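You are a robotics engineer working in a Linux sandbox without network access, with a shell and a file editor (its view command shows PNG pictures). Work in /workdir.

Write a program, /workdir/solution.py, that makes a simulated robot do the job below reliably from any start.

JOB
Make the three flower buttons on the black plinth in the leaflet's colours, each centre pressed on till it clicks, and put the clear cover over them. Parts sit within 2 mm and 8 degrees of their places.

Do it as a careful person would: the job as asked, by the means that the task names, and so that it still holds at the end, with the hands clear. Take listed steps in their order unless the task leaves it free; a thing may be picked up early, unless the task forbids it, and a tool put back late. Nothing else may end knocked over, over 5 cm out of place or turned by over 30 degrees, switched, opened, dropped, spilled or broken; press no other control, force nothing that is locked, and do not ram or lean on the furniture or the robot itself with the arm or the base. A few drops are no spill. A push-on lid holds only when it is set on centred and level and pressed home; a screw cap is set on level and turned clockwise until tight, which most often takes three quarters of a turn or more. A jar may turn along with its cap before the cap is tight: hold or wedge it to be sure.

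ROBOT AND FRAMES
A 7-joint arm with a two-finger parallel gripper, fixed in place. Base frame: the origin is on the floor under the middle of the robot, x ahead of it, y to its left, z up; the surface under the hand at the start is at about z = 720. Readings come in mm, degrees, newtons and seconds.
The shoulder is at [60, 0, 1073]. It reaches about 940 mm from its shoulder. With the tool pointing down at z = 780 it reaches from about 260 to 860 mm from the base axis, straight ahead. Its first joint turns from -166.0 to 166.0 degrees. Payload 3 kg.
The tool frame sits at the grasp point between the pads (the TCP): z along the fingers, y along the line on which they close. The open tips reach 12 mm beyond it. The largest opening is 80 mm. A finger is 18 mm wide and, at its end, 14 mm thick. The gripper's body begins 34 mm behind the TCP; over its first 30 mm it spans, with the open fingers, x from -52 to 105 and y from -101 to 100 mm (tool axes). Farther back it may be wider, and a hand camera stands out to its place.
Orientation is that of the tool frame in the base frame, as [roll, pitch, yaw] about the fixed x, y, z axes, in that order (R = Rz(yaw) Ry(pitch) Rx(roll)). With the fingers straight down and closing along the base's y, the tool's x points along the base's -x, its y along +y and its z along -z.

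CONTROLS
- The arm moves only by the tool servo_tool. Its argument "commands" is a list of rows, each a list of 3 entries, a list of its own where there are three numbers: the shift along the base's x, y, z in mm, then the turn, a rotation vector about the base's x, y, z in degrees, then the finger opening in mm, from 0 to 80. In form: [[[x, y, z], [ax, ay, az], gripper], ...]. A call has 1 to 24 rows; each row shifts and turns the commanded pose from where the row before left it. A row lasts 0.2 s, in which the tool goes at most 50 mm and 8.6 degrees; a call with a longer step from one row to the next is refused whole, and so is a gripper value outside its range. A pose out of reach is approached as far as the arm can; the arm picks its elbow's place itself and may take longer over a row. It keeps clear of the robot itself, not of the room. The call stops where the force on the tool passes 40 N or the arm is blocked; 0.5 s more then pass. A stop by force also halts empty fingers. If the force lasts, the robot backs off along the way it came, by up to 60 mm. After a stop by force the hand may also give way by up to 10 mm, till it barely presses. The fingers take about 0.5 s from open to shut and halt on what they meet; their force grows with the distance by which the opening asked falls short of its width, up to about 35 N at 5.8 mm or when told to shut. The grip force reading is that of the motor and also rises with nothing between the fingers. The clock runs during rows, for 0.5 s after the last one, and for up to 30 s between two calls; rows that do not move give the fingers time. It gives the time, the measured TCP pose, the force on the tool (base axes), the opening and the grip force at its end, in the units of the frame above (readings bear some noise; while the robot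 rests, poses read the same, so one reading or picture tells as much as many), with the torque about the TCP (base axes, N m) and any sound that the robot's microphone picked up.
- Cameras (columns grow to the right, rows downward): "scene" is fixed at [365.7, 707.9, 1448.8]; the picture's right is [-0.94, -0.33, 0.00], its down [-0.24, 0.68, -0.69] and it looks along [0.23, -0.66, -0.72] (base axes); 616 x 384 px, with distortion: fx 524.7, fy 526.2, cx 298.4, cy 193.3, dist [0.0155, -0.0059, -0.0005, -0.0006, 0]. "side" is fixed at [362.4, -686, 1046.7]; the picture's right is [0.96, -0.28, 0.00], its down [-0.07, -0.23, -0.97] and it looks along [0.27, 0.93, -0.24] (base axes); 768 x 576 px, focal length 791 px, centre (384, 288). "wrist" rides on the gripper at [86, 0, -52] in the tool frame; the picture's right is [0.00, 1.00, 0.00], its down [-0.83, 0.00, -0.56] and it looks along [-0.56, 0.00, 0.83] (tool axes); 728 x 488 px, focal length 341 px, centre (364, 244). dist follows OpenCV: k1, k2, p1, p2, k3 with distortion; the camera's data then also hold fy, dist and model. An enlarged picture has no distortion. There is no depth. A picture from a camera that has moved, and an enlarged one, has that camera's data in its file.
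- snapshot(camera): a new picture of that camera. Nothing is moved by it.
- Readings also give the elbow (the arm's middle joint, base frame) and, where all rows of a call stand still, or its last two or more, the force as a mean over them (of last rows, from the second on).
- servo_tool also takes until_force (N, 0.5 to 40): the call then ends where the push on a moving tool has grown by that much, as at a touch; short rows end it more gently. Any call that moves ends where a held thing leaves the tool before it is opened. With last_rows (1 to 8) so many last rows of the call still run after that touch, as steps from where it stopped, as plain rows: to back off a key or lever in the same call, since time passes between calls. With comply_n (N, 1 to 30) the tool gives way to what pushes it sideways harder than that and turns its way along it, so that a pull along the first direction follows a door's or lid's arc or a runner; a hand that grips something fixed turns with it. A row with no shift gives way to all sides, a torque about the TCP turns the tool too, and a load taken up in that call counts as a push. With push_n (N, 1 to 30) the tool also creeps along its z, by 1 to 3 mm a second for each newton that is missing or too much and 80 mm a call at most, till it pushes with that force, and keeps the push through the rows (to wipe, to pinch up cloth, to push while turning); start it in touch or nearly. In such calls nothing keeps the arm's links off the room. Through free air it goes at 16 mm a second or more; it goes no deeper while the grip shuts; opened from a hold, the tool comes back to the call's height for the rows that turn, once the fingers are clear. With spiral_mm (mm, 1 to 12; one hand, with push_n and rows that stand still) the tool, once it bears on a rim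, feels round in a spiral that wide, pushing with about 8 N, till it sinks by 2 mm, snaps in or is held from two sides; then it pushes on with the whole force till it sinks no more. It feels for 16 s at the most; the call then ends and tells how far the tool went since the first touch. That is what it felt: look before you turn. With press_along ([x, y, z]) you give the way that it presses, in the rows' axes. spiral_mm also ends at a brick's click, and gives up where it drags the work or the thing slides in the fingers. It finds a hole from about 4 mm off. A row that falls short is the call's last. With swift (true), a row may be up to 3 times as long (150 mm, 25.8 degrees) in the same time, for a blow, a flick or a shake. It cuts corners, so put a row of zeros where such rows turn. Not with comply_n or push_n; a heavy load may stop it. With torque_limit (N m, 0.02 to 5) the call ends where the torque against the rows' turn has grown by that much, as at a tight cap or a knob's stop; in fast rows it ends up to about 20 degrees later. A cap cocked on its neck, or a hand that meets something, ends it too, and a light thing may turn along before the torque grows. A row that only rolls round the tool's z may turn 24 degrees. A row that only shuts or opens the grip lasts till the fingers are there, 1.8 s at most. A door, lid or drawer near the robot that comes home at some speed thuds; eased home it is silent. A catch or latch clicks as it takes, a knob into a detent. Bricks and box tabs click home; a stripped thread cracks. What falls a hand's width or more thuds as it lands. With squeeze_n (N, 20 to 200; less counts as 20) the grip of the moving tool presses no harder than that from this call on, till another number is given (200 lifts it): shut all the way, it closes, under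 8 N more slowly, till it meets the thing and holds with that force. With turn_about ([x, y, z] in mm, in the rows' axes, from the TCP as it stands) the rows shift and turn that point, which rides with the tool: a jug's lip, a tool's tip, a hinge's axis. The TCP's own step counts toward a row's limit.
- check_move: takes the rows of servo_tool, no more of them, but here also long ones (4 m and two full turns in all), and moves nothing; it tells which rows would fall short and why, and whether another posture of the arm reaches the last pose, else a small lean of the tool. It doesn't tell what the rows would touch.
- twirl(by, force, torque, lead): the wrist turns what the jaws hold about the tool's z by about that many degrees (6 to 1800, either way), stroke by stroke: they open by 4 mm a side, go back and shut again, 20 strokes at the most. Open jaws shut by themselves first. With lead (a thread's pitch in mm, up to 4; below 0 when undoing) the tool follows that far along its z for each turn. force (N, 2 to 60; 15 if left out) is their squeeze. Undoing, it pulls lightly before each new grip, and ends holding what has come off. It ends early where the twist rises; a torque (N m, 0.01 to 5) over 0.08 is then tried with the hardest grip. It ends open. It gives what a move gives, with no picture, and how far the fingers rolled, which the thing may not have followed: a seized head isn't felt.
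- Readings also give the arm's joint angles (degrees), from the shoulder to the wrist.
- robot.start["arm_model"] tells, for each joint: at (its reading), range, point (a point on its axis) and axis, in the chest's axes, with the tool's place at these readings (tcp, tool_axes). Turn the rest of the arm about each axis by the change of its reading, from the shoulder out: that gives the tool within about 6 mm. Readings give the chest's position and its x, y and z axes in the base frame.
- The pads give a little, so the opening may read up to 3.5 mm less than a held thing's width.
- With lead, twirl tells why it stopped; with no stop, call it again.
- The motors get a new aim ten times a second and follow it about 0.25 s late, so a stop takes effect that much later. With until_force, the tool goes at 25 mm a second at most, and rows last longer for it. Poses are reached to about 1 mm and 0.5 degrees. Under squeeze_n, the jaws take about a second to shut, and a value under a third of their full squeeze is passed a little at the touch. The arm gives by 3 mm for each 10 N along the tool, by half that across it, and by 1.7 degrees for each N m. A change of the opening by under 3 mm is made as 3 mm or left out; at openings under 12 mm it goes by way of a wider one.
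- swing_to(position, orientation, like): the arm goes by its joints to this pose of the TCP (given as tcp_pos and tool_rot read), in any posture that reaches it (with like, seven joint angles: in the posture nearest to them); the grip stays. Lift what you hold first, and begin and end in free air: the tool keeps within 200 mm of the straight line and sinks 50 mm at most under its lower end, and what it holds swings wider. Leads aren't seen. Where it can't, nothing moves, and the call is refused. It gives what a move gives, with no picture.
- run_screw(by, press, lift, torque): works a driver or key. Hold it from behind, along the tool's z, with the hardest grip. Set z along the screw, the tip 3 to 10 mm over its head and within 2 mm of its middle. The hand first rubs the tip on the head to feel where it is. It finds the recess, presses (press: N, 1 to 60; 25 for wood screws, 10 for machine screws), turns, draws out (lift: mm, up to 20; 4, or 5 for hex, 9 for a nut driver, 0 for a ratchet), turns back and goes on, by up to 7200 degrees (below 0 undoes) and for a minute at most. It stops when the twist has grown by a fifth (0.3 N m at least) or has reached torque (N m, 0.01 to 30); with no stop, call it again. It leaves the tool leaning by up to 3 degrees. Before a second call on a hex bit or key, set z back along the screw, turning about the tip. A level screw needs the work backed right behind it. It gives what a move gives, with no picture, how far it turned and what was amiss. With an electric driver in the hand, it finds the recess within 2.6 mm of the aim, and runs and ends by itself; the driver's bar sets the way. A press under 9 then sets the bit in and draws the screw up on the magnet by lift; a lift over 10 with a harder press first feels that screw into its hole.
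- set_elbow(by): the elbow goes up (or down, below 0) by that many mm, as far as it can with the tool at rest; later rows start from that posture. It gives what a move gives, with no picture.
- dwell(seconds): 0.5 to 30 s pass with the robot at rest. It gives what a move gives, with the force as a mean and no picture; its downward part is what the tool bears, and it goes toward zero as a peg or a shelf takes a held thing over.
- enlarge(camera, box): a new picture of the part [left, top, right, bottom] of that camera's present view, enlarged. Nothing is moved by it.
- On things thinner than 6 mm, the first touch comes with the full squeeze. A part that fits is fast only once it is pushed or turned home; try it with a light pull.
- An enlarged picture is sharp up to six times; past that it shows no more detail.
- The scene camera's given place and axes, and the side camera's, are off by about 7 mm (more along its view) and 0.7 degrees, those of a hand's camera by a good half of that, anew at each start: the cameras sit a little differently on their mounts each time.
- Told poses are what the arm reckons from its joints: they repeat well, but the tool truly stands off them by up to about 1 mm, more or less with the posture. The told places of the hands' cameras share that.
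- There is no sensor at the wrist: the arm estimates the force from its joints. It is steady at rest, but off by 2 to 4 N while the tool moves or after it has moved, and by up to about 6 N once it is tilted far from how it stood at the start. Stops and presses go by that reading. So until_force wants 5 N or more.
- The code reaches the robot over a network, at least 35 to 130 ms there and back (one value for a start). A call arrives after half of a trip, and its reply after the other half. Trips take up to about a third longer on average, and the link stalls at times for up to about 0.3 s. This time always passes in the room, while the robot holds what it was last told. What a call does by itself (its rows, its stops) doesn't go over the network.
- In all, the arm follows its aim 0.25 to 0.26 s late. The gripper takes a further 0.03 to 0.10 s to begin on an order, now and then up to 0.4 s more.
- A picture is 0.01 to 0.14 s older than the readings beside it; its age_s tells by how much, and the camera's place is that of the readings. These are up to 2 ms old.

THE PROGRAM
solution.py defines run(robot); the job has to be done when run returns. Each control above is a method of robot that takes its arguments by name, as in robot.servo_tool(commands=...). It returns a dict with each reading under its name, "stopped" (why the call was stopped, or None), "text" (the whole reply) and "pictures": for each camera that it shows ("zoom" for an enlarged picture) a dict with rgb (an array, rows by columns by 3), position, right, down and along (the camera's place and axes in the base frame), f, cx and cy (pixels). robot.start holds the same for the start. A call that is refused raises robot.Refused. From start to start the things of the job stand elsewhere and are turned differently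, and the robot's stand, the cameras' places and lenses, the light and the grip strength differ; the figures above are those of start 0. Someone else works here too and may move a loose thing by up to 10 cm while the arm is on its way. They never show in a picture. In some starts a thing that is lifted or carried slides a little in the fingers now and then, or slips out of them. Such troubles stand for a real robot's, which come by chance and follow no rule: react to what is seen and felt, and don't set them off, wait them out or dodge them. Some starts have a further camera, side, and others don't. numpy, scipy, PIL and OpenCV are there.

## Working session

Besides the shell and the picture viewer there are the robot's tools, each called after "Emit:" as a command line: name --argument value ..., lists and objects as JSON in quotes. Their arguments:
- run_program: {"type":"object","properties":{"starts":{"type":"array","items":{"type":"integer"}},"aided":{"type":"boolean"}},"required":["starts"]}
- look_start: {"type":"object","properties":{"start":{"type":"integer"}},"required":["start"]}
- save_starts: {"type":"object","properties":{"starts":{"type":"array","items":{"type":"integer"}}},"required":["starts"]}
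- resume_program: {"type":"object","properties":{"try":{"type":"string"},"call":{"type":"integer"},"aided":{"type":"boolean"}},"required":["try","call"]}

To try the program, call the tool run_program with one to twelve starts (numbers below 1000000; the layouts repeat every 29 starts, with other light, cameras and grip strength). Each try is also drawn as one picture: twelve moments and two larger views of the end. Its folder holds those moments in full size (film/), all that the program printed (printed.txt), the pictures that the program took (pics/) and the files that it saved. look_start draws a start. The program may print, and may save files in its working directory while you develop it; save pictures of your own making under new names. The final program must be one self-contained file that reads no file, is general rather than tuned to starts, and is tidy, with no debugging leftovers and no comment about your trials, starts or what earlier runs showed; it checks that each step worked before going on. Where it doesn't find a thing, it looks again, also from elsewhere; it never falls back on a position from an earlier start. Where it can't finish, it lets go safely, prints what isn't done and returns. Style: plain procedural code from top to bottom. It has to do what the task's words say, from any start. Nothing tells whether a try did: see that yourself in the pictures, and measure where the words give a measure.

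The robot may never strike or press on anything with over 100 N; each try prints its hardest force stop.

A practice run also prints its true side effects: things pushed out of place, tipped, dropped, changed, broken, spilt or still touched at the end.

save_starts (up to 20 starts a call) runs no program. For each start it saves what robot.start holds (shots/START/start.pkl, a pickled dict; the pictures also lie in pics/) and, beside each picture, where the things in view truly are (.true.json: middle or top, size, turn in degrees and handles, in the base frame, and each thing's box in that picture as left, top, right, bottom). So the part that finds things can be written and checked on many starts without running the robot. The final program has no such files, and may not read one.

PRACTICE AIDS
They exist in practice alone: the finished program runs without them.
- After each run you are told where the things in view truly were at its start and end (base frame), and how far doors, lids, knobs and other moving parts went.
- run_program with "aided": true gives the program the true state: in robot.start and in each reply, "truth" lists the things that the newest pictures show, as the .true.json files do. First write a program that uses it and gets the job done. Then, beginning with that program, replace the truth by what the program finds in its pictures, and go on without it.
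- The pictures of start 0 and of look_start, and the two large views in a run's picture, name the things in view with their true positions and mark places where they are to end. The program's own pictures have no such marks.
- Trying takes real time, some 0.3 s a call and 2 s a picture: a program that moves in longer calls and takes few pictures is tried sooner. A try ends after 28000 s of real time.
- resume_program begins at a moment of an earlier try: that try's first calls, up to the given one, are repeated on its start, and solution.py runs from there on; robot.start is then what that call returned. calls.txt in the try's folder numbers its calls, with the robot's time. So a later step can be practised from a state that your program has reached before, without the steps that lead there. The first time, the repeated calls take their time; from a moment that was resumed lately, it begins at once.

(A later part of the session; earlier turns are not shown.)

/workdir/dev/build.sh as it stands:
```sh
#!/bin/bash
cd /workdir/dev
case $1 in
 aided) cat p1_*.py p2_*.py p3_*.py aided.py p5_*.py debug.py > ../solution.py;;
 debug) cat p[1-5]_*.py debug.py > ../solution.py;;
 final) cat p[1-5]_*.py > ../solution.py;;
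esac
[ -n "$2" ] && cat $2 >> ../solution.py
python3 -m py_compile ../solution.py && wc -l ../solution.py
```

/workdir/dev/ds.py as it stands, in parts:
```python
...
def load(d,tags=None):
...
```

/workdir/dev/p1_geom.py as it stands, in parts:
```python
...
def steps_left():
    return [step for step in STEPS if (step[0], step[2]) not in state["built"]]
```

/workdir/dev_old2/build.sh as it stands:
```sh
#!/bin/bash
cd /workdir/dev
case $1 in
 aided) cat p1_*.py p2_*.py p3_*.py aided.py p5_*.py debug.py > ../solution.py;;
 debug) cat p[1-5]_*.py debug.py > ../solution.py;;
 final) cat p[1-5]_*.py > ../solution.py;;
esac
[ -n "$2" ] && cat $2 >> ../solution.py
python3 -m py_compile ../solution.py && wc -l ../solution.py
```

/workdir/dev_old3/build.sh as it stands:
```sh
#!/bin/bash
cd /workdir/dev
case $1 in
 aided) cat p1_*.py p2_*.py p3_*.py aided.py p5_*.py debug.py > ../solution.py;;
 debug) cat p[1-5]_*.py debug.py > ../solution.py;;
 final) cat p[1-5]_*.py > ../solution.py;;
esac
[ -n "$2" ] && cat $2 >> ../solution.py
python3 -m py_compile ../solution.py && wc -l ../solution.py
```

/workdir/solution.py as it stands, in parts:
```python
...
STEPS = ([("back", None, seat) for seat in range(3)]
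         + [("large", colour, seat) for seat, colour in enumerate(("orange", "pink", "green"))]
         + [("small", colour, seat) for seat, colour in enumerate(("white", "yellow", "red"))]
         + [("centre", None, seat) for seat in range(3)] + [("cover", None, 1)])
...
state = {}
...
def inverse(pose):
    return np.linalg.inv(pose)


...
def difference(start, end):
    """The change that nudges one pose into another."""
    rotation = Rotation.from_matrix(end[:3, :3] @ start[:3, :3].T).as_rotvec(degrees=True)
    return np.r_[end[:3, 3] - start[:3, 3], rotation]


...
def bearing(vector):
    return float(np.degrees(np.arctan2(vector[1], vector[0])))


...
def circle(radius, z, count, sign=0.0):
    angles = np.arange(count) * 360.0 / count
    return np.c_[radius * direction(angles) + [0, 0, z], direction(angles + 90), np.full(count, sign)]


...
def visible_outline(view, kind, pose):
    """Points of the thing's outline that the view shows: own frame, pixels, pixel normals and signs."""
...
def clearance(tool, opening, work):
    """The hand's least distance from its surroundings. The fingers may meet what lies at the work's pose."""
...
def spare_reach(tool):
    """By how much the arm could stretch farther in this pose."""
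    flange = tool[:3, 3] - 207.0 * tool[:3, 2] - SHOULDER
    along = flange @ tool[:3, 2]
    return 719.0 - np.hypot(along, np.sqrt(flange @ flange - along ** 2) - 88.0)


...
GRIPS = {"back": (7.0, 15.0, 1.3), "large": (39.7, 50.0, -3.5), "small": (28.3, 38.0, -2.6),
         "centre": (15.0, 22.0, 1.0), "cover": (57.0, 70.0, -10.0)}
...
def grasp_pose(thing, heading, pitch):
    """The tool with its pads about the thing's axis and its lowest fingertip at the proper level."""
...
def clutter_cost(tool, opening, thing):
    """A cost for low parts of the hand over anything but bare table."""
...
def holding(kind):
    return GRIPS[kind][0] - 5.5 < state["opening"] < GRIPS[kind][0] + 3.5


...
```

```bash
cd /workdir/dev && cat debug.py sm.py off.py ev1.py ed.py lg.sh tile.py
```

```text
# ======== development logging
import time as _time
np.set_printoptions(precision=2, suppress=True, linewidth=200)
_log = {"calls": 0, "ims": [], "t": 0}
def _show(p): return None if p is None else '%s yaw %.1f tilt %.1f' % (p[:3, 3], bearing(p[:3, 0]), tilt_of(p))
def _say(*a):
    with open("log.txt", "a") as f: print('[%d %.0fs]' % (_log["calls"], _log["t"]), *a, file=f)
class _Spy:
    def __init__(s, r): s._r = r; s.start = r.start; s.Refused = r.Refused
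    def __getattr__(s, n):
        def f(**k):
            out = getattr(s._r, n)(**k); _log["calls"] += 1; _log["t"] = out.get("t", _log["t"]) if isinstance(out, dict) else _log["t"]
            if isinstance(out, dict) and out.get("truth"): _log.setdefault("truths", []).append((_log["calls"], out["truth"]))
            if n == "servo_tool":
                lines = [l for l in out["text"].split("\n") if l.split(":")[0] not in ("t","tcp_pos","tool_rot","ft_force","moment","opening","finger_force","joint angles","elbow","chest position","chest axes","mean force") and not l.startswith("joints allow")]
                _say('   servo', len(k["commands"]), {a: b for a, b in k.items() if a != "commands"} or '', 'g%.0f' % k["commands"][-1][2], out["tcp_pos"], out["tool_rot"], 'F', out["ft_force"], 'o', out["opening"], *['!! ' + l for l in lines])
            if n in ("swing_to", "check_move"): _say('   ' + n, out.get("tcp_pos"), out.get("joint angles"), out["text"][:100] if n == "check_move" else out["stopped"])
            return out
        return f
def _wrap(name, after):
    inner = globals()[name]
    def f(*a, **k):
        out = inner(*a, **k); after(out, *a, **k); return out
    globals()[name] = f
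def _agreed(out, views, kind, pose):
    import sys
    who = sys._getframe(2).f_code.co_name
    if who == "<genexpr>": who = sys._getframe(3).f_code.co_name
    if who == "check_plinth" and len(views) > 1: return
    if who in ("<genexpr>", "<listcomp>", "best_fit", "find_rings", "find_plinths") or not views: return
    _say('agree', who, kind, '%.2f' % out, _show(pose), '| tool', _show(inverse(views[-1]["tool"]) @ pose), 'pic', views[-1].get("n"))
    _log.setdefault("fits", []).append((who, kind, out, pose, [v.get("n") for v in views]))
    im = views[-1]["rgb"].copy()
    for u in visible_outline(views[-1], kind, pose)[1]: cv2.circle(im, tuple(np.round(u * 16).astype(int).tolist()), 26, (0, 255, 0), -1, cv2.LINE_AA, 4)
    im = cv2.resize(im, (485, 325), interpolation=cv2.INTER_AREA)
    cv2.putText(im, '%d %s %s %.2f' % (_log["calls"], who, kind, out), (3, 34), 0, 0.5, (255, 255, 0), 1)
    cv2.imwrite('fit_%04d_%d_%s_%s.jpg' % (_log["calls"], len(_log["ims"]), who, kind), im[:, :, ::-1]); _log["ims"].append(0)
def _viewed(out, picture):
    out["n"] = _log["calls"]
    _log.setdefault("views", {})[_log["calls"]] = {**{k: out[k] for k in ("told", "pose", "f", "middle", "tool", "opening", "load")}, "done": state["done"]}
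def _surveyed(out, *a):
    _say('SURVEY plinth', _show(state.get("plinth")), state["plinth checked"], [(t["kind"][0] + (t["colour"] or "")[:1], *np.round(t["pose"][:2, 3]).astype(int).tolist()) for t in state["things"]])
    im = np.hstack([state["colours"].astype(np.uint8), np.uint8(state["clutter"][..., None] * [255, 255, 255])])
    for t in state["things"] + [{"kind": "plinth", "colour": "", "pose": state["plinth"]}]:
        c = np.int32(t["pose"][:2, 3] - state["corner"]).tolist(); cv2.circle(im, c, 24, (0, 255, 0), 1); cv2.putText(im, t["kind"] + (t["colour"] or ""), (c[0] + 24, c[1]), 0, 0.4, (255, 255, 0), 1)
    cv2.imwrite('map_%04d.jpg' % _log["calls"], im[:, :, ::-1])
_wrap("agreement", _agreed)
_wrap("hand_view", _viewed)
_wrap("survey", _surveyed)
_wrap("label_side", lambda out, *a: _say('label %.2f' % out))
_wrap("solve_mount", lambda out, v, m: _say('mount', difference(np.eye(4), out[0]), 'score %.2f' % out[1]))
_wrap("plan_grasp", lambda out, t: _say('plan', t["kind"], _show(t["pose"]), out and np.array(out), out and 'gap %.1f reach %.1f clutter %.1f' % (clearance(grasp_pose(t, *out[:2]), GRIPS[t["kind"]][1], t["pose"]), spare_reach(grasp_pose(t, *out[:2])), clutter_cost(grasp_pose(t, *out[:2]), GRIPS[t["kind"]][1], t))))
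_wrap("pick", lambda out, t, v: _say('PICK', t["kind"], t.get("colour"), _show(out)))
def _lost(out, kind):
    import sys
    if not out and len(state["load"]) and not _log.get("lost") and sys._getframe(2).f_code.co_name != "pick":
        _log["lost"] = True; _say('NOTE LOST', kind, state["tool"][:3, 3])
        if state["robot"].start.get("truth"):
            T = state["robot"]._r.snapshot(camera="scene").get("truth", []) + state["robot"]._r.snapshot(camera="wrist").get("truth", [])
            key = {"back": "button back", "centre": "button centre", "cover": "cover"}.get(kind, str(STEPS[state["done"]][1]) + " petal")
            T = sorted((t for t in T if key in t["name"]), key=lambda t: np.linalg.norm(np.array(t["centre"]) - state["tool"][:3, 3]))
            _say('DROP', kind, 'from', np.round(state["tool"][:3, 3]), 'to', [(t["centre"], t.get("tilt")) for t in T[:1]])
    if out: _log["lost"] = False
_wrap("holding", _lost)
_wrap("insert", lambda out, k, g, h, f: _say('INSERT', k, out, 'off', (state["tool"] @ h)[:3, 3] - g[:3, 3], 'F', state["force"]))
_wrap("place", lambda out, t, h, s: _say('PLACE', t["kind"], t.get("colour"), s, out, 'in plinth', _show(inverse(state["plinth"]) @ t["pose"])))
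_run = run
def run(robot):
    import pickle
    try:
        spy = _Spy(robot); _run(spy)
        if robot.start.get("truth"): _log["end"] = spy.snapshot(camera="scene").get("truth", []) + spy.snapshot(camera="wrist").get("truth", [])
    finally:
        _say('END done', state.get("done"), 'cpu %.0f' % _time.process_time())
        pickle.dump({"views": _log.get("views"), "truths": _log.get("truths"), "fits": _log.get("fits"), "end": _log.get("end"), **{k: state.get(k) for k in ("mount", "leaflet", "camera", "middle", "plinth")}}, open("log.pkl", "wb"))
# compact summary of runs: sm.py 026 [more prefixes]
import sys,glob,re,pickle,numpy as np,os
def wrapped(a,p): return (a+p/2)%p-p/2
for pre in sys.argv[1:]:
  for d in sorted(glob.glob('/workdir/runs/%s*'%pre),key=lambda d:int(d.split('start')[1])):
    L=open(d+'/log.txt').read().split('\n'); n=int(d.split('start')[1]); ev=[]
    for l in L:
        m=re.match(r'\[(\d+) (\d+)s\] +(.*)',l)
        if not m: continue
        c,t,r=m.groups()
        if r.startswith('END'): end=r[4:]+' t'+t
        elif 'left the tool' in r: ev.append(c+':SLIP')
        elif r.startswith('SURVEY') and int(c)>25: ev.append(c+':surv')
        elif r.startswith('PICK') and r.endswith('None'): ev.append(c+':pick-'+r.split()[1])
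        elif r.startswith('INSERT') and 'False' in r: ev.append(c+':ins-'+r.split()[1])
        elif r.startswith('PLACE') and 'False' in r: ev.append(c+':place-'+r.split()[1])
        elif 'out of reach' in r: ev.append(c+':REACH')
        elif '!! stopped' in r and 'as much as was asked' not in r: ev.append(c+':STOP')
        elif '!! heard' in r and 'heard: snap' not in r: ev.append(c+':'+r.split('heard:')[1][:14].strip())
        elif r.startswith('agree draw_nearer'): ev.append(c+':draw')
        elif r.startswith('NOTE'): ev.append(c+':'+r.split()[1])
    s=''
    E=pickle.load(open(d+'/log.pkl','rb')).get('end')
    if E:
        E={(t['name'],*t['centre']):t for t in E}.values(); P=[t for t in E if 'plinth' in t['name']][0]; a=np.radians(P['yaw']); R=np.array([[np.cos(a),np.sin(a)],[-np.sin(a),np.cos(a)]]); bad=[]; k=0; worst=0
        for t in E:
            nm=t['name']; xy=R@(np.array(t['centre'][:2])-P['centre'][:2]); z=t['centre'][2]; y=t['yaw']-P['yaw']
            if 'petal' in nm:
                x={'orange':-55,'white':-55,'pink':0,'yellow':0,'green':55,'red':55}[nm.split()[1]]; ye=abs(wrapped(y-36*('small' in nm),72)); zz=754 if 'small' in nm else 751
            elif 'button' in nm: x=55*np.clip(round(xy[0]/55),-1,1); ye=0; zz=761 if 'centre' in nm else 751
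            elif 'cover' in nm: x=0; ye=abs(wrapped(y,180)); zz=757.5
            else: continue
            k+=1; worst=max(worst,ye)
            if np.hypot(xy[0]-x,xy[1])>2.3 or ye>6 or abs(z-zz)>1.1 or t.get('tilt',0)>5: bad.append('%s(%.0f,%.0f,%.0f y%.0f t%s)'%(nm.replace(' petal ring','').replace('button ',''),xy[0]-x,xy[1],z-zz,ye,t.get('tilt')))
        s=('OK%d y%.0f'%(k,worst) if not bad else 'BAD '+' '.join(bad[:3])+' +%d'%max(len(bad)-3,0))
    print('%s L%d %s snaps%d %s |'%(os.path.basename(d),n%29,end,sum('heard: snap' in l for l in L),s),' '.join(ev[:24]))
# offline helpers: load the program's functions and saved pictures
import sys, json, glob, os, pickle, time, cv2, numpy as np
for _f in sorted(glob.glob('/workdir/dev/p[0-9]_*.py')): exec(compile(open(_f).read(),_f,'exec'))
np.set_printoptions(precision=2,suppress=True,linewidth=170)
NOM=np.eye(4); NOM[:3,:3]=Rotation.from_matrix(np.array([[0,1,0],[-.827,0,-.562],[-.562,0,.827]]).T).as_matrix(); NOM[:3,3]=[86.5,0,-52.5]
state.update(mount=np.eye(4),done=0,load=NO_LOAD)
def loadv(f,opening=80):
    d=json.load(open(f[:-4]+'.json')); d['rgb']=cv2.imread(f)[:,:,::-1].copy()
    state['tool']=told_pose(d)@inverse(NOM); state['opening']=opening
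    v=hand_view(d); v['file']=f; return v
def draw(view,kind,pose,im=None,col=(0,255,0)):
    im=view['rgb'].copy() if im is None else im
    for u in visible_outline(view,kind,pose)[1]: cv2.circle(im,tuple(np.round(u*16).astype(int).tolist()),20,col,-1,cv2.LINE_AA,4)
    return im
def sheet(ims,out,cols=3,w=480,labels=None):
    t=[]
    for i,im in enumerate(ims):
        im=cv2.resize(im,(w,int(w*im.shape[0]/im.shape[1])),interpolation=cv2.INTER_AREA)
        if labels: cv2.putText(im,str(labels[i]),(3,14),0,0.45,(255,255,0),1)
        t.append(im)
    h=max(i.shape[0] for i in t); t=[np.vstack([i,np.zeros((h-i.shape[0],w,3),np.uint8)]) for i in t]
    while len(t)%cols: t.append(np.zeros_like(t[0]))
    cv2.imwrite(out,np.vstack([np.hstack(t[i:i+cols]) for i in range(0,len(t),cols)])[:,:,::-1])
def show(p): return '%s yaw %.1f tilt %.1f'%(p[:3,3],bearing(p[:3,0]),tilt_of(p))
# re-score logged plinth fits offline
exec(open('off.py').read())
def run_views(d):
    L=pickle.load(open(d+'/log.pkl','rb')); files=sorted(glob.glob(d+'/pics/*.png')); files=[f for f in files if 'zoom' in f or 'wrist' in f]
    by={}
    for f in files:
        j=json.load(open(f[:-4]+'.json')); by.setdefault(tuple(np.round(j['position'],1))+(round(j['f']),round(j['cx'])),f)
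    def get(n):
        v=dict(L['views'][n]); f=by[tuple(np.round(v['told'][:3,3],1))+(round(v['f']),round(v['middle'][0]+.5))]
        v['rgb']=cv2.imread(f)[:,:,::-1].copy(); v['file']=f; state['done']=v['done']; return v
    return L,get
if __name__=='__main__':
  R={}
  for d in sorted(glob.glob('/workdir/runs/026*'))+['/workdir/runs/025_start0']:
    L,get=run_views(d); k=0
    for who,kind,sc,pose,ns in L['fits']:
        if who=='see_seat' and kind=='plinth':
            try: v=get(ns[0])
            except KeyError: continue
            k+=1
            if k>20: break
            R.setdefault(STEPS[v['done']][0],[]).append((sc,agreement([v],'plinth',pose),agreement([v],'seats',pose),len(visible_outline(v,'seats',pose)[0]),max(agreement([v],'seats',best_fit([v],'plinth',[pose@shift(*s)],3.0,(2,2,.4,.1,.1,1))[1]) for s in ((20,12,0),(-14,-20,0),(8,-30,0)))))
  for k,a in R.items():
    a=np.array(a); print(k,len(a),'min',a.min(0),'p10',np.percentile(a,10,axis=0),'max wrong %.2f'%a[:,4].max())
def sub(f,a,b,n=1):
    f='/workdir/dev/'+f; s=open(f).read(); assert a in s,(f,a); open(f,'w').write(s.replace(a,b,n))
def func(f,name,new):
    import re
    f='/workdir/dev/'+f; s=open(f).read(); m=re.search(r'^def %s\(.*?(?=^\S|\Z)'%name,s,re.S|re.M); assert m,name
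    body=m.group(0); tail=body[len(body.rstrip('\n')):]
    open(f,'w').write(s[:m.start()]+new.strip('\n')+tail+s[m.end():] if new else s[:m.start()]+s[m.end():])
#!/bin/bash
# lg.sh run from to [width]
awk -v a=$2 -v b=$3 '{c=substr($1,2)+0} c>=a && c<=b' /workdir/runs/$1/log.txt | sed -e 's/  */ /g' -e 's/, / /g' -e "s/{'until_force': 6.0}/UF/" -e 's/: the force on the tool changed by as much as was asked.*//' -e 's/agree //' -e 's/servo /s/' | cut -c1-${4:-170}
import sys, cv2, numpy as np
# usage: tile.py out cols width files...
out,cols,w=sys.argv[1],int(sys.argv[2]),int(sys.argv[3]); ims=[]
for f in sys.argv[4:]:
    rot=f.endswith('@'); f=f.rstrip('@')
    im=cv2.imread(f)
    if rot: im=im[::-1,::-1].copy()
    im=cv2.resize(im,(w,int(w*im.shape[0]/im.shape[1])),interpolation=cv2.INTER_AREA)
    cv2.putText(im,f.split('/')[-1][:22],(3,14),0,0.45,(0,255,255),1); ims.append(im)
h=max(i.shape[0] for i in ims)
ims=[np.vstack([i,np.zeros((h-i.shape[0],w,3),np.uint8)]) for i in ims]
while len(ims)%cols: ims.append(np.zeros_like(ims[0]))
cv2.imwrite(out,np.vstack([np.hstack(ims[i:i+cols]) for i in range(0,len(ims),cols)]))
```

```bash
cd /workdir/dev && cat > debug.py <<'EOF'


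# ======== development logging
import time as _time, sys as _sys
np.set_printoptions(precision=2, suppress=True, linewidth=200)
_log = {"calls": 0, "ims": [], "t": 0}
def _show(p): return None if p is None else '%s yaw %.1f tilt %.1f' % (p[:3, 3], bearing(p[:3, 0]), np.degrees(np.arccos(np.clip(p[2, 2], -1, 1))))
def _say(*a):
    with open("log.txt", "a") as f: print('[%d %.0fs]' % (_log["calls"], _log["t"]), *a, file=f)
class _Spy:
    def __init__(s, r): s._r = r; s.start = r.start; s.Refused = r.Refused
    def __getattr__(s, n):
        def f(**k):
            out = getattr(s._r, n)(**k); _log["calls"] += 1; _log["t"] = out.get("t", _log["t"]) if isinstance(out, dict) else _log["t"]
            if isinstance(out, dict) and out.get("truth"): _log.setdefault("truths", []).append((_log["calls"], out["truth"]))
            if n == "servo_tool":
                lines = [l for l in out["text"].split("\n") if l.split(":")[0] not in ("t","tcp_pos","tool_rot","ft_force","moment","opening","finger_force","joint angles","elbow","chest position","chest axes","mean force") and not l.startswith("joints allow")]
                _say('   servo', len(k["commands"]), {a: b for a, b in k.items() if a != "commands"} or '', 'g%.0f' % k["commands"][-1][2], out["tcp_pos"], out["tool_rot"], 'F', out["ft_force"], 'o', out["opening"], *['!! ' + l for l in lines])
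            if n in ("swing_to", "check_move"): _say('   ' + n, out.get("tcp_pos"), out.get("joint angles"), out["text"][:100] if n == "check_move" else out["stopped"])
            return out
        return f
def _wrap(name, after):
    inner = globals()[name]
    def f(*a, **k):
        out = inner(*a, **k); after(out, *a, **k); return out
    globals()[name] = f
def _caller():
    for depth in range(3, 8):
        who = _sys._getframe(depth).f_code.co_name
        if who[0] != "<" and who != "f": return who
def _drawn(who, score, views, kind, pose):
    _say('agree', who, kind, '%.2f' % score, _show(pose), '| tool', _show(inverse(views[-1]["tool"]) @ pose), 'pic', views[-1].get("n"))
    _log.setdefault("fits", []).append((who, kind, score, pose, [v.get("n") for v in views]))
    im = views[-1]["rgb"].copy()
    for u in visible_outline(views[-1], kind, pose)[1]: cv2.circle(im, tuple(np.round(u * 16).astype(int).tolist()), 26, (0, 255, 0), -1, cv2.LINE_AA, 4)
    im = cv2.resize(im, (485, 325), interpolation=cv2.INTER_AREA)
    cv2.putText(im, '%d %s %s %.2f' % (_log["calls"], who, kind, score), (3, 34), 0, 0.5, (255, 255, 0), 1)
    cv2.imwrite('fit_%04d_%d_%s_%s.jpg' % (_log["calls"], len(_log["ims"]), who, kind.replace(" ", "")), im[:, :, ::-1]); _log["ims"].append(0)
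def _agreed(out, views, kind, pose):
    who = _caller()
    if views and who in ("see_plinth", "check_plinth", "draw_nearer") and len(views) == 1: _drawn(who, out, views, kind, pose)
def _fitted(out, views, kind, *a):
    who = _caller()
    if views and who in ("see_held", "sits_right", "looks_right", "grasp", "see_seat"): _drawn(who, out[0], views, kind, out[1])
def _viewed(out, picture):
    out["n"] = _log["calls"]
    _log.setdefault("views", {})[_log["calls"]] = {**{k: out[k] for k in ("told", "pose", "f", "middle", "tool", "opening", "load")}, "built": list(state["built"])}
def _surveyed(out, *a):
    _say('SURVEY plinth', _show(state.get("plinth")), state["plinth checked"], [(t["kind"][0] + (t["colour"] or "")[:1], *np.round(t["pose"][:2, 3]).astype(int).tolist()) for t in state["things"]])
    im = np.hstack([state["colours"].astype(np.uint8), np.uint8(state["clutter"][..., None] * [255, 255, 255])])
    for t in state["things"] + [{"kind": "plinth", "colour": "", "pose": state["plinth"]}]:
        c = np.int32(t["pose"][:2, 3] - state["corner"]).tolist(); cv2.circle(im, c, 24, (0, 255, 0), 1); cv2.putText(im, t["kind"] + (t["colour"] or ""), (c[0] + 24, c[1]), 0, 0.4, (255, 255, 0), 1)
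    cv2.imwrite('map_%04d.jpg' % _log["calls"], im[:, :, ::-1])
def _planned(out, t):
    if out is None: return _say('plan', t["kind"], None)
    tool, opening = grasp_pose(t, *out), sum(GRIPS[t["kind"]][:2])
    _say('plan', t["kind"], _show(t["pose"]), np.array(out), 'gap %.1f reach %.1f clutter %.1f' % (clearance(tool, opening, t["pose"]), spare_reach(tool), clutter_cost(tool, opening, t)))
def _truth(kind, colour, near):
    r = state["robot"]._r
    if not r.start.get("truth"): return
    T = r.snapshot(camera="scene").get("truth", []) + r.snapshot(camera="wrist").get("truth", [])
    key = {"back": "button back", "centre": "button centre", "cover": "cover"}.get(kind, str(colour) + " petal")
    T = sorted((t for t in T if key in t["name"]), key=lambda t: np.linalg.norm(np.array(t["centre"]) - near))
    return [(t["centre"], t.get("yaw"), t.get("tilt")) for t in T[:1]]
_note = note
def note(reply):
    had = holding(); out = _note(reply)
    if had and not holding(): _say('NOTE LOST', steps_left()[0], state["dropped"])
    return out
_wrap("agreement", _agreed)
_wrap("best_fit", _fitted)
_wrap("hand_view", _viewed)
_wrap("survey", _surveyed)
_wrap("plan_grasp", _planned)
_wrap("label_side", lambda out, *a: _say('label %.2f' % out))
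_wrap("solve_mount", lambda out, v, m: _say('mount', difference(np.eye(4), out[0]), 'score %.2f' % out[1]))
_wrap("pick", lambda out, t, *a: _say('PICK', t["kind"], t.get("colour"), _show(out)))
_wrap("search", lambda out, t: _say('NOTE SEARCH%s' % '-+'[bool(out)], t["kind"], _show(t["pose"]), 'TRUE', _truth(t["kind"], t["colour"], t["pose"][:3, 3])))
_wrap("leave", lambda out, t, p: _say('NOTE LEAVE', t["kind"], _show(t["pose"]), 'TRUE', _truth(t["kind"], t["colour"], t["pose"][:3, 3])))
_wrap("turn_over", lambda out, t, v: _say('NOTE TURN', t["kind"], _show(t["pose"])))
_wrap("finish_on_seat", lambda out, t, *a: _say('NOTE FINISH%s' % '-+'[bool(out)], t["kind"]))
_wrap("flower_right", lambda out, s: out or _say('NOTE FLOWER-', s))
_wrap("inspect", lambda out, t: out or _say('NOTE INSP-' + t["kind"]))
_wrap("insert", lambda out, k, g, h, f: _say('INSERT', k, out, 'off', (state["tool"] @ h)[:3, 3] - g[:3, 3], 'F', state["force"]))
_wrap("place", lambda out, t, h, s: _say('PLACE', t["kind"], t.get("colour"), s, out))
_run = run
def run(robot):
    import pickle
    try:
        spy = _Spy(robot); _run(spy)
        if robot.start.get("truth"): _log["end"] = spy.snapshot(camera="scene").get("truth", []) + spy.snapshot(camera="wrist").get("truth", [])
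    finally:
        _say('END done', len(state.get("built", [])), 'cpu %.0f' % _time.process_time())
        pickle.dump({"views": _log.get("views"), "truths": _log.get("truths"), "fits": _log.get("fits"), "end": _log.get("end"), **{k: state.get(k) for k in ("mount", "leaflet", "camera", "middle", "plinth", "table tint")}}, open("log.pkl", "wb"))
EOF
sed -i 's/state.update(mount=np.eye(4),done=0,load=NO_LOAD)/state.update(mount=np.eye(4),built=[],load=NO_LOAD)/' off.py
cat > ev1.py <<'EOF'
# reload a run's views offline
exec(open('/workdir/dev/off.py').read())
def run_views(d):
    L=pickle.load(open(d+'/log.pkl','rb')); files=sorted(glob.glob(d+'/pics/*.png')); files=[f for f in files if 'zoom' in f or 'wrist' in f]
    by={}
    for f in files:
        j=json.load(open(f[:-4]+'.json')); by.setdefault(tuple(np.round(j['position'],1))+(round(j['f']),round(j['cx'])),f)
    for k in ("mount","leaflet","camera","middle","plinth","table tint"):
        if L.get(k) is not None: state[k]=L[k]
    def get(n):
        v=dict(L['views'][n]); f=by[tuple(np.round(v['told'][:3,3],1))+(round(v['f']),round(v['middle'][0]+.5))]
        v['rgb']=cv2.imread(f)[:,:,::-1].copy(); v['file']=f; v['n']=n
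        state['built']=v['built'] if 'built' in v else [(k,s) for k,c,s in STEPS[:v['done']]]
        return v
    return L,get
EOF
./build.sh debug && python3 -m pyflakes ../solution.py 2>&1 | head
```

```text
1731 ../solution.py
python3.13: No module named pyflakes
```

Emit:
run_program --starts '[35,36,37,40]' --aided true

```text
start 35: the program ran to its end; ended at 430 s after 347 calls; force stops 0; side effects: none; picture: runs/029_start35/film.png
truly, at the start (base frame, mm): sample plinth middle [198.0, 572.0, 733.0], turned 89.0 degrees; button back middle [443.0, 573.0, 730.0], turned 77.0 degrees; large orange petal ring middle [-32.0, 650.0, 742.0], turned 24.0 degrees; small white petal ring middle [0.0, 748.0, 742.0], turned 55.0 degrees; button back middle [408.0, 776.0, 730.0], turned -165.0 degrees; large pink petal ring middle [-63.0, 719.0, 742.0], turned 41.0 degrees; small yellow petal ring middle [61.0, 611.0, 742.0], turned 72.0 degrees; button back middle [333.0, 580.0, 730.0], turned -17.0 degrees; large green petal ring middle [-2.0, 583.0, 742.0], turned 58.0 degrees; small red petal ring middle [30.0, 679.0, 742.0], turned 89.0 degrees; clear cover middle [202.0, 773.0, 737.0], turned 5.0 degrees; button centre middle [282.0, 558.0, 725.0], turned -145.0 degrees; button centre middle [283.0, 451.0, 725.0], turned -37.0 degrees; button centre middle [350.0, 678.0, 725.0], turned 15.0 degrees; peg board middle [-2.0, 664.0, 733.0], turned 24.0 degrees
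truly, at the end (base frame, mm): sample plinth middle [198.0, 572.0, 733.0], turned 89.0 degrees; button back middle [198.0, 573.0, 751.0], turned 136.0 degrees; large orange petal ring middle [198.0, 518.0, 751.0], turned 16.0 degrees; small white petal ring middle [198.0, 519.0, 754.0], turned 52.0 degrees; button back middle [199.0, 628.0, 751.0], turned -167.0 degrees; large pink petal ring middle [199.0, 574.0, 751.0], turned 17.0 degrees; small yellow petal ring middle [199.0, 574.0, 754.0], turned 53.0 degrees; button back middle [197.0, 518.0, 751.0], turned -11.0 degrees; large green petal ring middle [200.0, 629.0, 751.0], turned 91.0 degrees; small red petal ring middle [199.0, 628.0, 754.0], turned 125.0 degrees; clear cover middle [198.0, 573.0, 757.0], turned 89.0 degrees; button centre middle [197.0, 518.0, 761.0], turned -139.0 degrees; button centre middle [199.0, 628.0, 761.0], turned 22.0 degrees; button centre middle [198.0, 573.0, 761.0], turned 75.0 degrees; peg board middle [-2.0, 664.0, 733.0], turned 24.0 degrees; parts rail middle [395.0, 665.0, 729.0], turned 90.0 degrees

start 36: the program ran to its end; ended at 442 s after 351 calls; force stops 0; side effects: none; picture: runs/029_start36/film.png
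truly, at the start (base frame, mm): sample plinth middle [558.0, 225.0, 733.0], turned 29.0 degrees; button back middle [733.0, -21.0, 730.0], turned 75.0 degrees; large orange petal ring middle [668.0, 471.0, 742.0], turned -105.0 degrees; small white petal ring middle [723.0, 384.0, 742.0], turned -74.0 degrees; button back middle [815.0, 94.0, 730.0], turned 168.0 degrees; large pink petal ring middle [741.0, 451.0, 742.0], turned -88.0 degrees; small yellow petal ring middle [578.0, 423.0, 742.0], turned -57.0 degrees; button back middle [550.0, 93.0, 730.0], turned 61.0 degrees; large green petal ring middle [596.0, 490.0, 742.0], turned -71.0 degrees; small red petal ring middle [651.0, 404.0, 742.0], turned -40.0 degrees; clear cover middle [736.0, 181.0, 737.0], turned -89.0 degrees; button centre middle [682.0, 11.0, 725.0], turned 135.0 degrees; button centre middle [801.0, -23.0, 725.0], turned 96.0 degrees; button centre middle [785.0, 45.0, 725.0], turned -7.0 degrees; peg board middle [660.0, 439.0, 733.0], turned -105.0 degrees
truly, at the end (base frame, mm): sample plinth middle [558.0, 225.0, 733.0], turned 29.0 degrees; button back middle [510.0, 198.0, 751.0], turned 96.0 degrees; large orange petal ring middle [509.0, 197.0, 751.0], turned -114.0 degrees; small white petal ring middle [510.0, 198.0, 754.0], turned -78.0 degrees; button back middle [606.0, 252.0, 751.0], turned 179.0 degrees; large pink petal ring middle [557.0, 225.0, 751.0], turned -117.0 degrees; small yellow petal ring middle [558.0, 225.0, 754.0], turned -81.0 degrees; button back middle [558.0, 226.0, 751.0], turned 68.0 degrees; large green petal ring middle [605.0, 251.0, 751.0], turned -117.0 degrees; small red petal ring middle [606.0, 251.0, 754.0], turned -78.0 degrees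; clear cover middle [559.0, 225.0, 757.0], turned -151.0 degrees; button centre middle [606.0, 252.0, 761.0], turned 73.0 degrees; button centre middle [510.0, 198.0, 761.0], turned 114.0 degrees; button centre middle [558.0, 226.0, 761.0], turned 5.0 degrees; parts rail middle [665.0, 55.0, 729.0], turned 0.0 degrees; peg board middle [660.0, 439.0, 733.0], turned -105.0 degrees

start 37: the program ran to its end; ended at 1134 s after 740 calls; force stops 0; side effects: none; picture: runs/029_start37/film.png
truly, at the start (base frame, mm): sample plinth middle [723.0, 123.0, 733.0], turned 89.0 degrees; button back middle [649.0, 45.0, 730.0], turned -76.0 degrees; large orange petal ring middle [717.0, 367.0, 742.0], turned -99.0 degrees; small white petal ring middle [780.0, 287.0, 742.0], turned -68.0 degrees; button back middle [633.0, 130.0, 730.0], turned 175.0 degrees; large pink petal ring middle [791.0, 356.0, 742.0], turned -82.0 degrees; small yellow petal ring middle [632.0, 311.0, 742.0], turned -51.0 degrees; button back middle [610.0, -58.0, 730.0], turned -49.0 degrees; large green petal ring middle [643.0, 380.0, 742.0], turned -65.0 degrees; small red petal ring middle [707.0, 299.0, 742.0], turned -34.0 degrees; clear cover middle [838.0, 137.0, 737.0], turned -109.0 degrees; button centre middle [852.0, 9.0, 725.0], turned 12.0 degrees; button centre middle [918.0, -41.0, 725.0], turned 3.0 degrees; button centre middle [536.0, -109.0, 725.0], turned 136.0 degrees; green sieve middle [680.0, -207.0, 734.0], turned -81.0 degrees; orange sieve middle [680.0, -327.0, 734.0], turned -96.0 degrees
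truly, at the end (base frame, mm): sample plinth middle [723.0, 123.0, 733.0], turned 89.0 degrees; button back middle [723.0, 123.0, 751.0], turned 17.0 degrees; large orange petal ring middle [724.0, 67.0, 751.0], turned -55.0 degrees; small white petal ring middle [724.0, 67.0, 754.0], turned -19.0 degrees; button back middle [723.0, 178.0, 751.0], turned 175.0 degrees; large pink petal ring middle [722.0, 124.0, 751.0], turned 91.0 degrees; small yellow petal ring middle [723.0, 124.0, 754.0], turned 55.0 degrees; button back middle [723.0, 68.0, 751.0], turned -36.0 degrees; large green petal ring middle [725.0, 179.0, 751.0], turned 17.0 degrees; small red petal ring middle [724.0, 178.0, 754.0], turned -19.0 degrees; clear cover middle [723.0, 124.0, 757.0], turned -90.0 degrees; button centre middle [723.0, 178.0, 761.0], turned -18.0 degrees; button centre middle [723.0, 68.0, 761.0], turned -164.0 degrees; button centre middle [723.0, 123.0, 761.0], turned -106.0 degrees; parts rail middle [765.0, -45.0, 729.0], turned 0.0 degrees; peg board middle [712.0, 335.0, 733.0], turned -99.0 degrees

start 40: the program ran to its end; ended at 614 s after 425 calls; force stops 0; side effects: none; picture: runs/029_start40/film.png
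truly, at the start (base frame, mm): sample plinth middle [467.0, -66.0, 733.0], turned 90.0 degrees; button back middle [523.0, -206.0, 730.0], turned 104.0 degrees; large orange petal ring middle [607.0, 188.0, 742.0], turned -128.0 degrees; small white petal ring middle [624.0, 87.0, 742.0], turned -97.0 degrees; button back middle [682.0, -170.0, 730.0], turned -17.0 degrees; large pink petal ring middle [666.0, 142.0, 742.0], turned -111.0 degrees; small yellow petal ring middle [505.0, 178.0, 742.0], turned -80.0 degrees; button back middle [647.0, 13.0, 730.0], turned 65.0 degrees; large green petal ring middle [548.0, 233.0, 742.0], turned -94.0 degrees; small red petal ring middle [565.0, 133.0, 742.0], turned -63.0 degrees; clear cover middle [771.0, 7.0, 737.0], turned -93.0 degrees; button centre middle [658.0, -70.0, 725.0], turned 131.0 degrees; button centre middle [779.0, -209.0, 725.0], turned -63.0 degrees; button centre middle [653.0, -23.0, 725.0], turned -97.0 degrees; peg board middle [587.0, 162.0, 733.0], turned -128.0 degrees; parts rail middle [722.0, -140.0, 729.0], turned -2.0 degrees
truly, at the end (base frame, mm): sample plinth middle [467.0, -66.0, 733.0], turned 90.0 degrees; button back middle [468.0, -121.0, 751.0], turned 107.0 degrees; large orange petal ring middle [467.0, -121.0, 751.0], turned 162.0 degrees; small white petal ring middle [467.0, -122.0, 754.0], turned -162.0 degrees; button back middle [467.0, -66.0, 751.0], turned 70.0 degrees; large pink petal ring middle [466.0, -65.0, 751.0], turned 163.0 degrees; small yellow petal ring middle [466.0, -66.0, 754.0], turned -161.0 degrees; button back middle [467.0, -11.0, 751.0], turned -27.0 degrees; large green petal ring middle [466.0, -11.0, 751.0], turned 162.0 degrees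; small red petal ring middle [466.0, -12.0, 754.0], turned -162.0 degrees; clear cover middle [467.0, -66.0, 757.0], turned 90.0 degrees; button centre middle [468.0, -121.0, 761.0], turned 120.0 degrees; button centre middle [467.0, -11.0, 761.0], turned -1.0 degrees; button centre middle [467.0, -66.0, 761.0], turned -105.0 degrees; parts rail middle [722.0, -140.0, 729.0], turned -2.0 degrees; peg board middle [587.0, 162.0, 733.0], turned -128.0 degrees
```

```bash
cd /workdir/dev && python3 sm.py 029; grep -h NOTE ../runs/029_start37/log.txt ../runs/029_start40/log.txt | cut -c1-220
```

```text
029_start35 L6 done 13 cpu 54 t430 snaps3 OK13 y2 | 236:pick-centre 239:INSP-centre 253:surv 319:draw 323:pick-cover
029_start36 L7 done 13 cpu 39 t442 snaps3 OK13 y2 | 
029_start37 L8 done 13 cpu 140 t1134 snaps3 OK13 y2 | 224:SLIP 224:LOST 226:LEAVE 226:place-centre 240:SEARCH+ 288:LEAVE 288:TURN 316:SEARCH- 330:surv 348:LEAVE 348:TURN 362:SEARCH+ 382:ins-centre 392:ins-centre 401:ins-centre 413:ins-centre 427:ins-centre 433:LEAVE 433:place-centre 447:SEARCH+ 460:LEAVE 460:TURN 474:SEARCH+ 488:LEAVE
029_start40 L11 done 13 cpu 91 t614 snaps3 OK13 y1 | 258:pick-centre 261:INSP-centre 275:surv 340:draw 344:pick-cover 354:SLIP 354:LOST 356:LEAVE 356:place-cover 383:SEARCH- 395:surv
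[224 282s] NOTE LOST ('centre', None, 0) [917.61 -41.59 784.5 ]
[226 284s] NOTE LEAVE centre [917.61 -41.59 784.5 ] yaw 0.0 tilt 0.0 TRUE [([919.0, -42.0, 725.0], 2.0, 0)]
[240 319s] NOTE SEARCH+ centre [920.05 -40.93 720.07] yaw -4.7 tilt 2.0 TRUE [([919.0, -42.0, 725.0], 2.0, 0)]
[288 375s] NOTE LEAVE centre [541.2   89.82 733.47] yaw -83.3 tilt 105.0 TRUE [([541.0, 86.0, 727.0], -91.0, 90)]
[288 375s] NOTE TURN centre [541.2   89.82 733.47] yaw -83.3 tilt 105.0
[316 439s] NOTE SEARCH- centre [541.2   89.82 733.47] yaw -83.3 tilt 105.0 TRUE [([541.0, 86.0, 727.0], -91.0, 90)]
[348 501s] NOTE LEAVE centre [553.73 -10.18 734.78] yaw 84.2 tilt 94.0 TRUE [([547.0, -8.0, 725.0], 5.0, 180)]
[348 501s] NOTE TURN centre [553.73 -10.18 734.78] yaw 84.2 tilt 94.0
[362 531s] NOTE SEARCH+ centre [548.37  -7.34 723.27] yaw -0.3 tilt 10.5 TRUE [([547.0, -8.0, 725.0], 5.0, 180)]
[433 660s] NOTE LEAVE centre [548.41  -7.66 723.57] yaw -1.0 tilt 10.2 TRUE [([549.0, -8.0, 725.0], 6.0, 180)]
[447 690s] NOTE SEARCH+ centre [548.6   -8.03 731.01] yaw -117.4 tilt 165.5 TRUE [([549.0, -8.0, 725.0], 6.0, 180)]
[460 712s] NOTE LEAVE centre [552.38 -10.04 733.9 ] yaw -89.5 tilt 87.9 TRUE [([569.0, -15.0, 725.0], -52.0, 180)]
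[460 712s] NOTE TURN centre [552.38 -10.04 733.9 ] yaw -89.5 tilt 87.9
[474 742s] NOTE SEARCH+ centre [568.85 -14.61 731.  ] yaw -120.6 tilt 163.5 TRUE [([569.0, -15.0, 725.0], -52.0, 180)]
[488 765s] NOTE LEAVE centre [552.97 -10.14 733.65] yaw -89.8 tilt 89.4 TRUE [([556.0, -8.0, 727.0], -89.0, 87)]
[488 765s] NOTE TURN centre [552.97 -10.14 733.65] yaw -89.8 tilt 89.4
[502 795s] NOTE SEARCH+ centre [551.39  -7.29 727.02] yaw -56.1 tilt 87.1 TRUE [([556.0, -8.0, 727.0], -89.0, 87)]
[516 818s] NOTE LEAVE centre [555.66 -10.18 730.13] yaw -5.3 tilt 12.1 TRUE [([552.0, -11.0, 725.0], -118.0, 0)]
[516 818s] NOTE TURN centre [555.66 -10.18 730.13] yaw -5.3 tilt 12.1
[530 848s] NOTE SEARCH+ centre [552.09 -10.2  719.63] yaw -6.3 tilt 5.3 TRUE [([552.0, -11.0, 725.0], -118.0, 0)]
[556 881s] NOTE INSP-centre
[583 934s] NOTE LEAVE centre [553.23  39.82 734.06] yaw -54.4 tilt 94.0 TRUE [([556.0, 40.0, 725.0], -59.0, 0)]
[583 934s] NOTE TURN centre [553.23  39.82 734.06] yaw -54.4 tilt 94.0
[603 977s] NOTE SEARCH+ centre [556.03  40.59 718.4 ] yaw -1.9 tilt 6.4 TRUE [([556.0, 40.0, 725.0], -59.0, 0)]
[631 1010s] NOTE FLOWER- 1
[644 1043s] NOTE SEARCH+ large [722.28 122.97 751.51] yaw 41.2 tilt 1.7 TRUE [([722.0, 124.0, 751.0], 113.0, 0)]
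[654 1062s] NOTE LEAVE large [722.53 123.11 751.62] yaw 40.8 tilt 0.2 TRUE [([722.0, 124.0, 751.0], 91.0, 0)]
[654 1062s] NOTE FINISH- large
[667 1094s] NOTE SEARCH+ large [722.15 122.96 751.47] yaw 18.8 tilt 1.7 TRUE [([722.0, 124.0, 751.0], 91.0, 0)]
[667 1094s] NOTE FINISH+ large
[261 339s] NOTE INSP-centre
[354 466s] NOTE LOST ('cover', None, 1) [627.84 -28.71 799.79]
[356 469s] NOTE LEAVE cover [627.84 -28.71 799.79] yaw 0.0 tilt 0.0 TRUE [([655.0, -20.0, 737.0], -167.0, 0)]
[383 546s] NOTE SEARCH- cover [627.84 -28.71 799.79] yaw 0.0 tilt 0.0 TRUE [([655.0, -20.0, 737.0], -167.0, 0)]
```

```bash
cd /workdir/dev && ./lg.sh 029_start37 210 292 190 | grep -v "^\[[0-9]* [0-9]*s\] s[0-9]" ; ./lg.sh 029_start37 288 385 190 | grep -v "^\[[0-9]* [0-9]*s\] s[0-9]"
```

```text
[210 263s] sits_right small 0.99 [724.26 178.48 754.64] yaw 124.2 tilt 0.9 | tool [ 0.96 -0.56 43.83] yaw 89.8 tilt 178.9 pic 210
[210 263s] PLACE small red 2 True
[212 265s] see_plinth seats 0.74 [722.54 123.11 747.86] yaw 89.6 tilt 0.5 | tool [44.68 54.5 87.37] yaw 95.9 tilt 179.3 pic 212
[213 265s] sits_right large 0.99 [722.23 68.18 751.57] yaw 88.7 tilt 2.0 | tool [50.28 -0.22 83.49] yaw 96.9 tilt 177.8 pic 213
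[214 265s] sits_right small 0.97 [722.32 68.17 754.55] yaw 124.7 tilt 2.3 | tool [50.19 -0.24 80.51] yaw 60.8 tilt 177.7 pic 214
[216 268s] looks_right centre 0.62 [918.86 -40.47 720.19] yaw -0.0 tilt 0.5 | tool [-70.23 -0.05 85.64] yaw 177.3 tilt 179.5 pic 216
[216 268s] plan centre [918.84 -40.45 720.18] yaw -0.0 tilt 0.1 [172.5 30. 0. ] gap 7.5 reach 11.2 clutter 0.1
[219 275s] grasp centre 0.77 [917.92 -40.69 720.28] yaw -0.0 tilt 0.0 | tool [-22.15 1.61 42.51] yaw -8.6 tilt 150.4 pic 219
[222 279s] PICK centre None [-5.53 0. 14.82] yaw -8.6 tilt 150.0
[224 282s] NOTE LOST ('centre' None 0) [917.61 -41.59 784.5 ]
[226 284s] NOTE LEAVE centre [917.61 -41.59 784.5 ] yaw 0.0 tilt 0.0 TRUE [([919.0 -42.0 725.0] 2.0 0)]
[226 284s] PLACE centre None 0 False
[240 319s] looks_right centre 0.60 [919.99 -40.94 720.08] yaw -4.7 tilt 1.7 | tool [-24.12 73.44 74.83] yaw 122.1 tilt 178.2 pic 236
[240 319s] looks_right centre 0.55 [920.22 -40.86 720.08] yaw -4.7 tilt 1.9 | tool [-49.29 -59.24 73.9 ] yaw -137.7 tilt 177.9 pic 238
[240 319s] looks_right centre 0.54 [920.19 -41.14 720.07] yaw -4.7 tilt 2.0 | tool [ 66. -38.16 76.11] yaw -38.1 tilt 177.9 pic 240
[240 319s] NOTE SEARCH+ centre [920.05 -40.93 720.07] yaw -4.7 tilt 2.0 TRUE [([919.0 -42.0 725.0] 2.0 0)]
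[240 319s] plan centre [920.05 -40.93 720.07] yaw -4.7 tilt 2.0 [180. 25. 0.] gap 7.8 reach 5.3 clutter 0.0
[242 323s] grasp centre 0.70 [919.5 -41.04 720.4 ] yaw -4.7 tilt 1.6 | tool [-20.83 1.58 43.15] yaw 0.4 tilt 154.6 pic 242
[246 328s] PICK centre None [-4.86 -0. 15.47] yaw -0.0 tilt 155.0
[251 337s] see_plinth seats 0.59 [723.09 123.52 747.97] yaw 89.5 tilt 0.5 | tool [-27.81 55.86 41.16] yaw 99.2 tilt 154.9 pic 251
[252 337s] see_seat post 0.73 [722.99 68.53 749.98] yaw 89.5 tilt 0.5 | tool [-18.53 1.68 43.45] yaw 99.2 tilt 154.9 pic 252
[253 337s] see_held bare centre 0.85 [-6.19 0.02 15.31] yaw -0.0 tilt 155.0 | tool [-6.19 0.02 15.31] yaw -0.0 tilt 155.0 pic 253
[258 343s] INSERT centre True off [ 0.26 -0.11 1.02] F [-1.8 1.5 1.3]
[264 349s] PLACE centre None 0 True
[266 351s] see_plinth seats 0.87 [723.8 123.08 747.86] yaw 90.3 tilt 0.5 | tool [49.45 -0.48 86.93] yaw 99.8 tilt 179.7 pic 266
[267 351s] sits_right large 0.99 [723.75 123.22 751.49] yaw 90.0 tilt 2.4 | tool [49.45 -0.32 83.29] yaw 100.1 tilt 177.8 pic 267
[268 351s] sits_right small 0.99 [723.9 123.2 754.47] yaw 126.0 tilt 2.1 | tool [49.28 -0.36 80.31] yaw 64.1 tilt 178.1 pic 268
[270 354s] looks_right centre 0.61 [849.99 9.4 729.93] yaw 0.7 tilt 179.7 | tool [-6.73 0.28 74.85] yaw 179.7 tilt 0.5 pic 270
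[271 354s] check_move None None every row is in reach
[272 354s] check_move None None every row is in reach
[273 354s] check_move None None every row is in reach
[274 354s] check_move None None every row is in reach
[276 358s] grasp centre 0.45 [850.8 7.6 729.84] yaw 0.7 tilt 179.9 | tool [15.35 -0.78 34.49] yaw -112.8 tilt 22.0 pic 276
[281 364s] check_move None None every row is in reach
[282 364s] check_move None None every row is in reach
[283 364s] check_move None None every row is in reach
[288 375s] NOTE LEAVE centre [541.2 89.82 733.47] yaw -83.3 tilt 105.0 TRUE [([541.0 86.0 727.0] -91.0 90)]
[288 375s] NOTE TURN centre [541.2 89.82 733.47] yaw -83.3 tilt 105.0
[288 375s] NOTE LEAVE centre [541.2 89.82 733.47] yaw -83.3 tilt 105.0 TRUE [([541.0 86.0 727.0] -91.0 90)]
[288 375s] NOTE TURN centre [541.2 89.82 733.47] yaw -83.3 tilt 105.0
[302 406s] looks_right centre 0.11 [532.16 84.79 719.44] yaw -69.7 tilt 152.2 | tool [19.52 -2.46 75.43] yaw -161.2 tilt 27.9 pic 298
[302 406s] looks_right centre 0.14 [532.49 85.4 719.45] yaw -69.8 tilt 152.2 | tool [21.51 -0.33 75.47] yaw -61.1 tilt 28.1 pic 300
[302 406s] looks_right centre 0.12 [532.75 85.19 719.45] yaw -69.8 tilt 152.3 | tool [20.33 1.42 75.75] yaw 39.0 tilt 27.8 pic 302
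[309 423s] looks_right centre 0.11 [534.32 86.51 712.39] yaw 0.1 tilt 2.6 | tool [23.53 4.95 82.69] yaw 128.9 tilt 177.7 pic 305
[309 423s] looks_right centre 0.19 [534.63 87.36 712.39] yaw 0.1 tilt 2.6 | tool [13.76 4.77 84.28] yaw -131.9 tilt 177.8 pic 307
[309 423s] looks_right centre 0.20 [534.3 88.09 712.39] yaw 0.1 tilt 2.6 | tool [17.3 -7.16 84.7 ] yaw -31.4 tilt 177.1 pic 309
[316 439s] looks_right centre 0.02 [550.18 76.4 762.32] yaw -0.3 tilt 49.9 | tool [19.89 -1.63 74.48] yaw 128.1 tilt 130.2 pic 312
[316 439s] looks_right centre 0.00 [550.41 76.23 762.32] yaw -0.3 tilt 49.9 | tool [21.11 1.99 76.13] yaw -131.9 tilt 129.8 pic 314
[316 439s] looks_right centre 0.26 [551.38 77.3 762.32] yaw -0.3 tilt 49.9 | tool [18.66 -0.69 74.81] yaw -32.1 tilt 130.2 pic 316
[316 439s] NOTE SEARCH- centre [541.2 89.82 733.47] yaw -83.3 tilt 105.0 TRUE [([541.0 86.0 727.0] -91.0 90)]
[330 462s] SURVEY plinth [723.8 123.08 747.58] yaw 90.3 tilt 0.5 True [('c' 532 -108) ('c' 540 87) ('c' 839 138)]
[332 478s] looks_right centre 0.60 [ 535.22 -108.67 729.96] yaw -1.7 tilt 179.7 | tool [46.75 -0.29 75.22] yaw 170.5 tilt 0.3 pic 332
[333 478s] check_move None None every row is in reach
[334 478s] check_move None None every row is in reach
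[335 478s] check_move None None every row is in reach
[337 482s] grasp centre 0.48 [ 536.29 -108.01 729.95] yaw -1.7 tilt 180.0 | tool [-30.75 0.31 23.92] yaw 131.1 tilt 53.1 pic 337
[343 488s] check_move None None every row is in reach
[348 501s] NOTE LEAVE centre [553.73 -10.18 734.78] yaw 84.2 tilt 94.0 TRUE [([547.0 -8.0 725.0] 5.0 180)]
[348 501s] NOTE TURN centre [553.73 -10.18 734.78] yaw 84.2 tilt 94.0
[362 531s] looks_right centre 0.48 [547.91 -7.46 723.27] yaw -0.3 tilt 10.5 | tool [19.35 -2.08 74.64] yaw 119.7 tilt 169.1 pic 358
[362 531s] looks_right centre 0.77 [547.85 -7.54 723.27] yaw -0.3 tilt 10.3 | tool [22.03 -0.68 76.03] yaw -140.4 tilt 169.7 pic 360
[362 531s] looks_right centre 0.60 [548.3 -7.58 723.27] yaw -0.3 tilt 10.5 | tool [18.79 2.98 74.15] yaw -40.4 tilt 169.4 pic 362
[362 531s] NOTE SEARCH+ centre [548.37 -7.34 723.27] yaw -0.3 tilt 10.5 TRUE [([547.0 -8.0 725.0] 5.0 180)]
[362 531s] plan centre [548.37 -7.34 723.27] yaw -0.3 tilt 10.5 [30. 0. 0.] gap 37.0 reach 323.2 clutter 0.0
[364 537s] grasp centre 0.62 [548.8 -7.57 723.3 ] yaw -0.3 tilt 10.4 | tool [ 5.42 -0.92 45.32] yaw -149.9 tilt 179.7 pic 364
[369 544s] PICK centre None [-0.05 0. 12.95] yaw -150.0 tilt 180.0
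[373 549s] see_plinth seats 0.79 [723.97 123.37 748.2 ] yaw 89.7 tilt 0.5 | tool [ 0.52 -0.36 45.16] yaw 100.6 tilt 179.7 pic 373
[374 549s] see_seat post 0.94 [723.86 123.34 750.2 ] yaw 89.7 tilt 0.5 | tool [ 0.61 -0.27 43.16] yaw 100.6 tilt 179.7 pic 374
[375 549s] see_held bare centre 0.52 [ 0.09 -0.05 12.94] yaw -150.0 tilt 180.0 | tool [ 0.09 -0.05 12.94] yaw -150.0 tilt 180.0 pic 375
[382 558s] INSERT centre False off [0.34 0.18 8.45] F [-0.3 -1.2 0.3]
[385 560s] see_plinth seats 0.72 [723.41 123.02 747.93] yaw 90.1 tilt 0.5 | tool [-0.33 -0.09 45.69] yaw 99.7 tilt 179.8 pic 385
```

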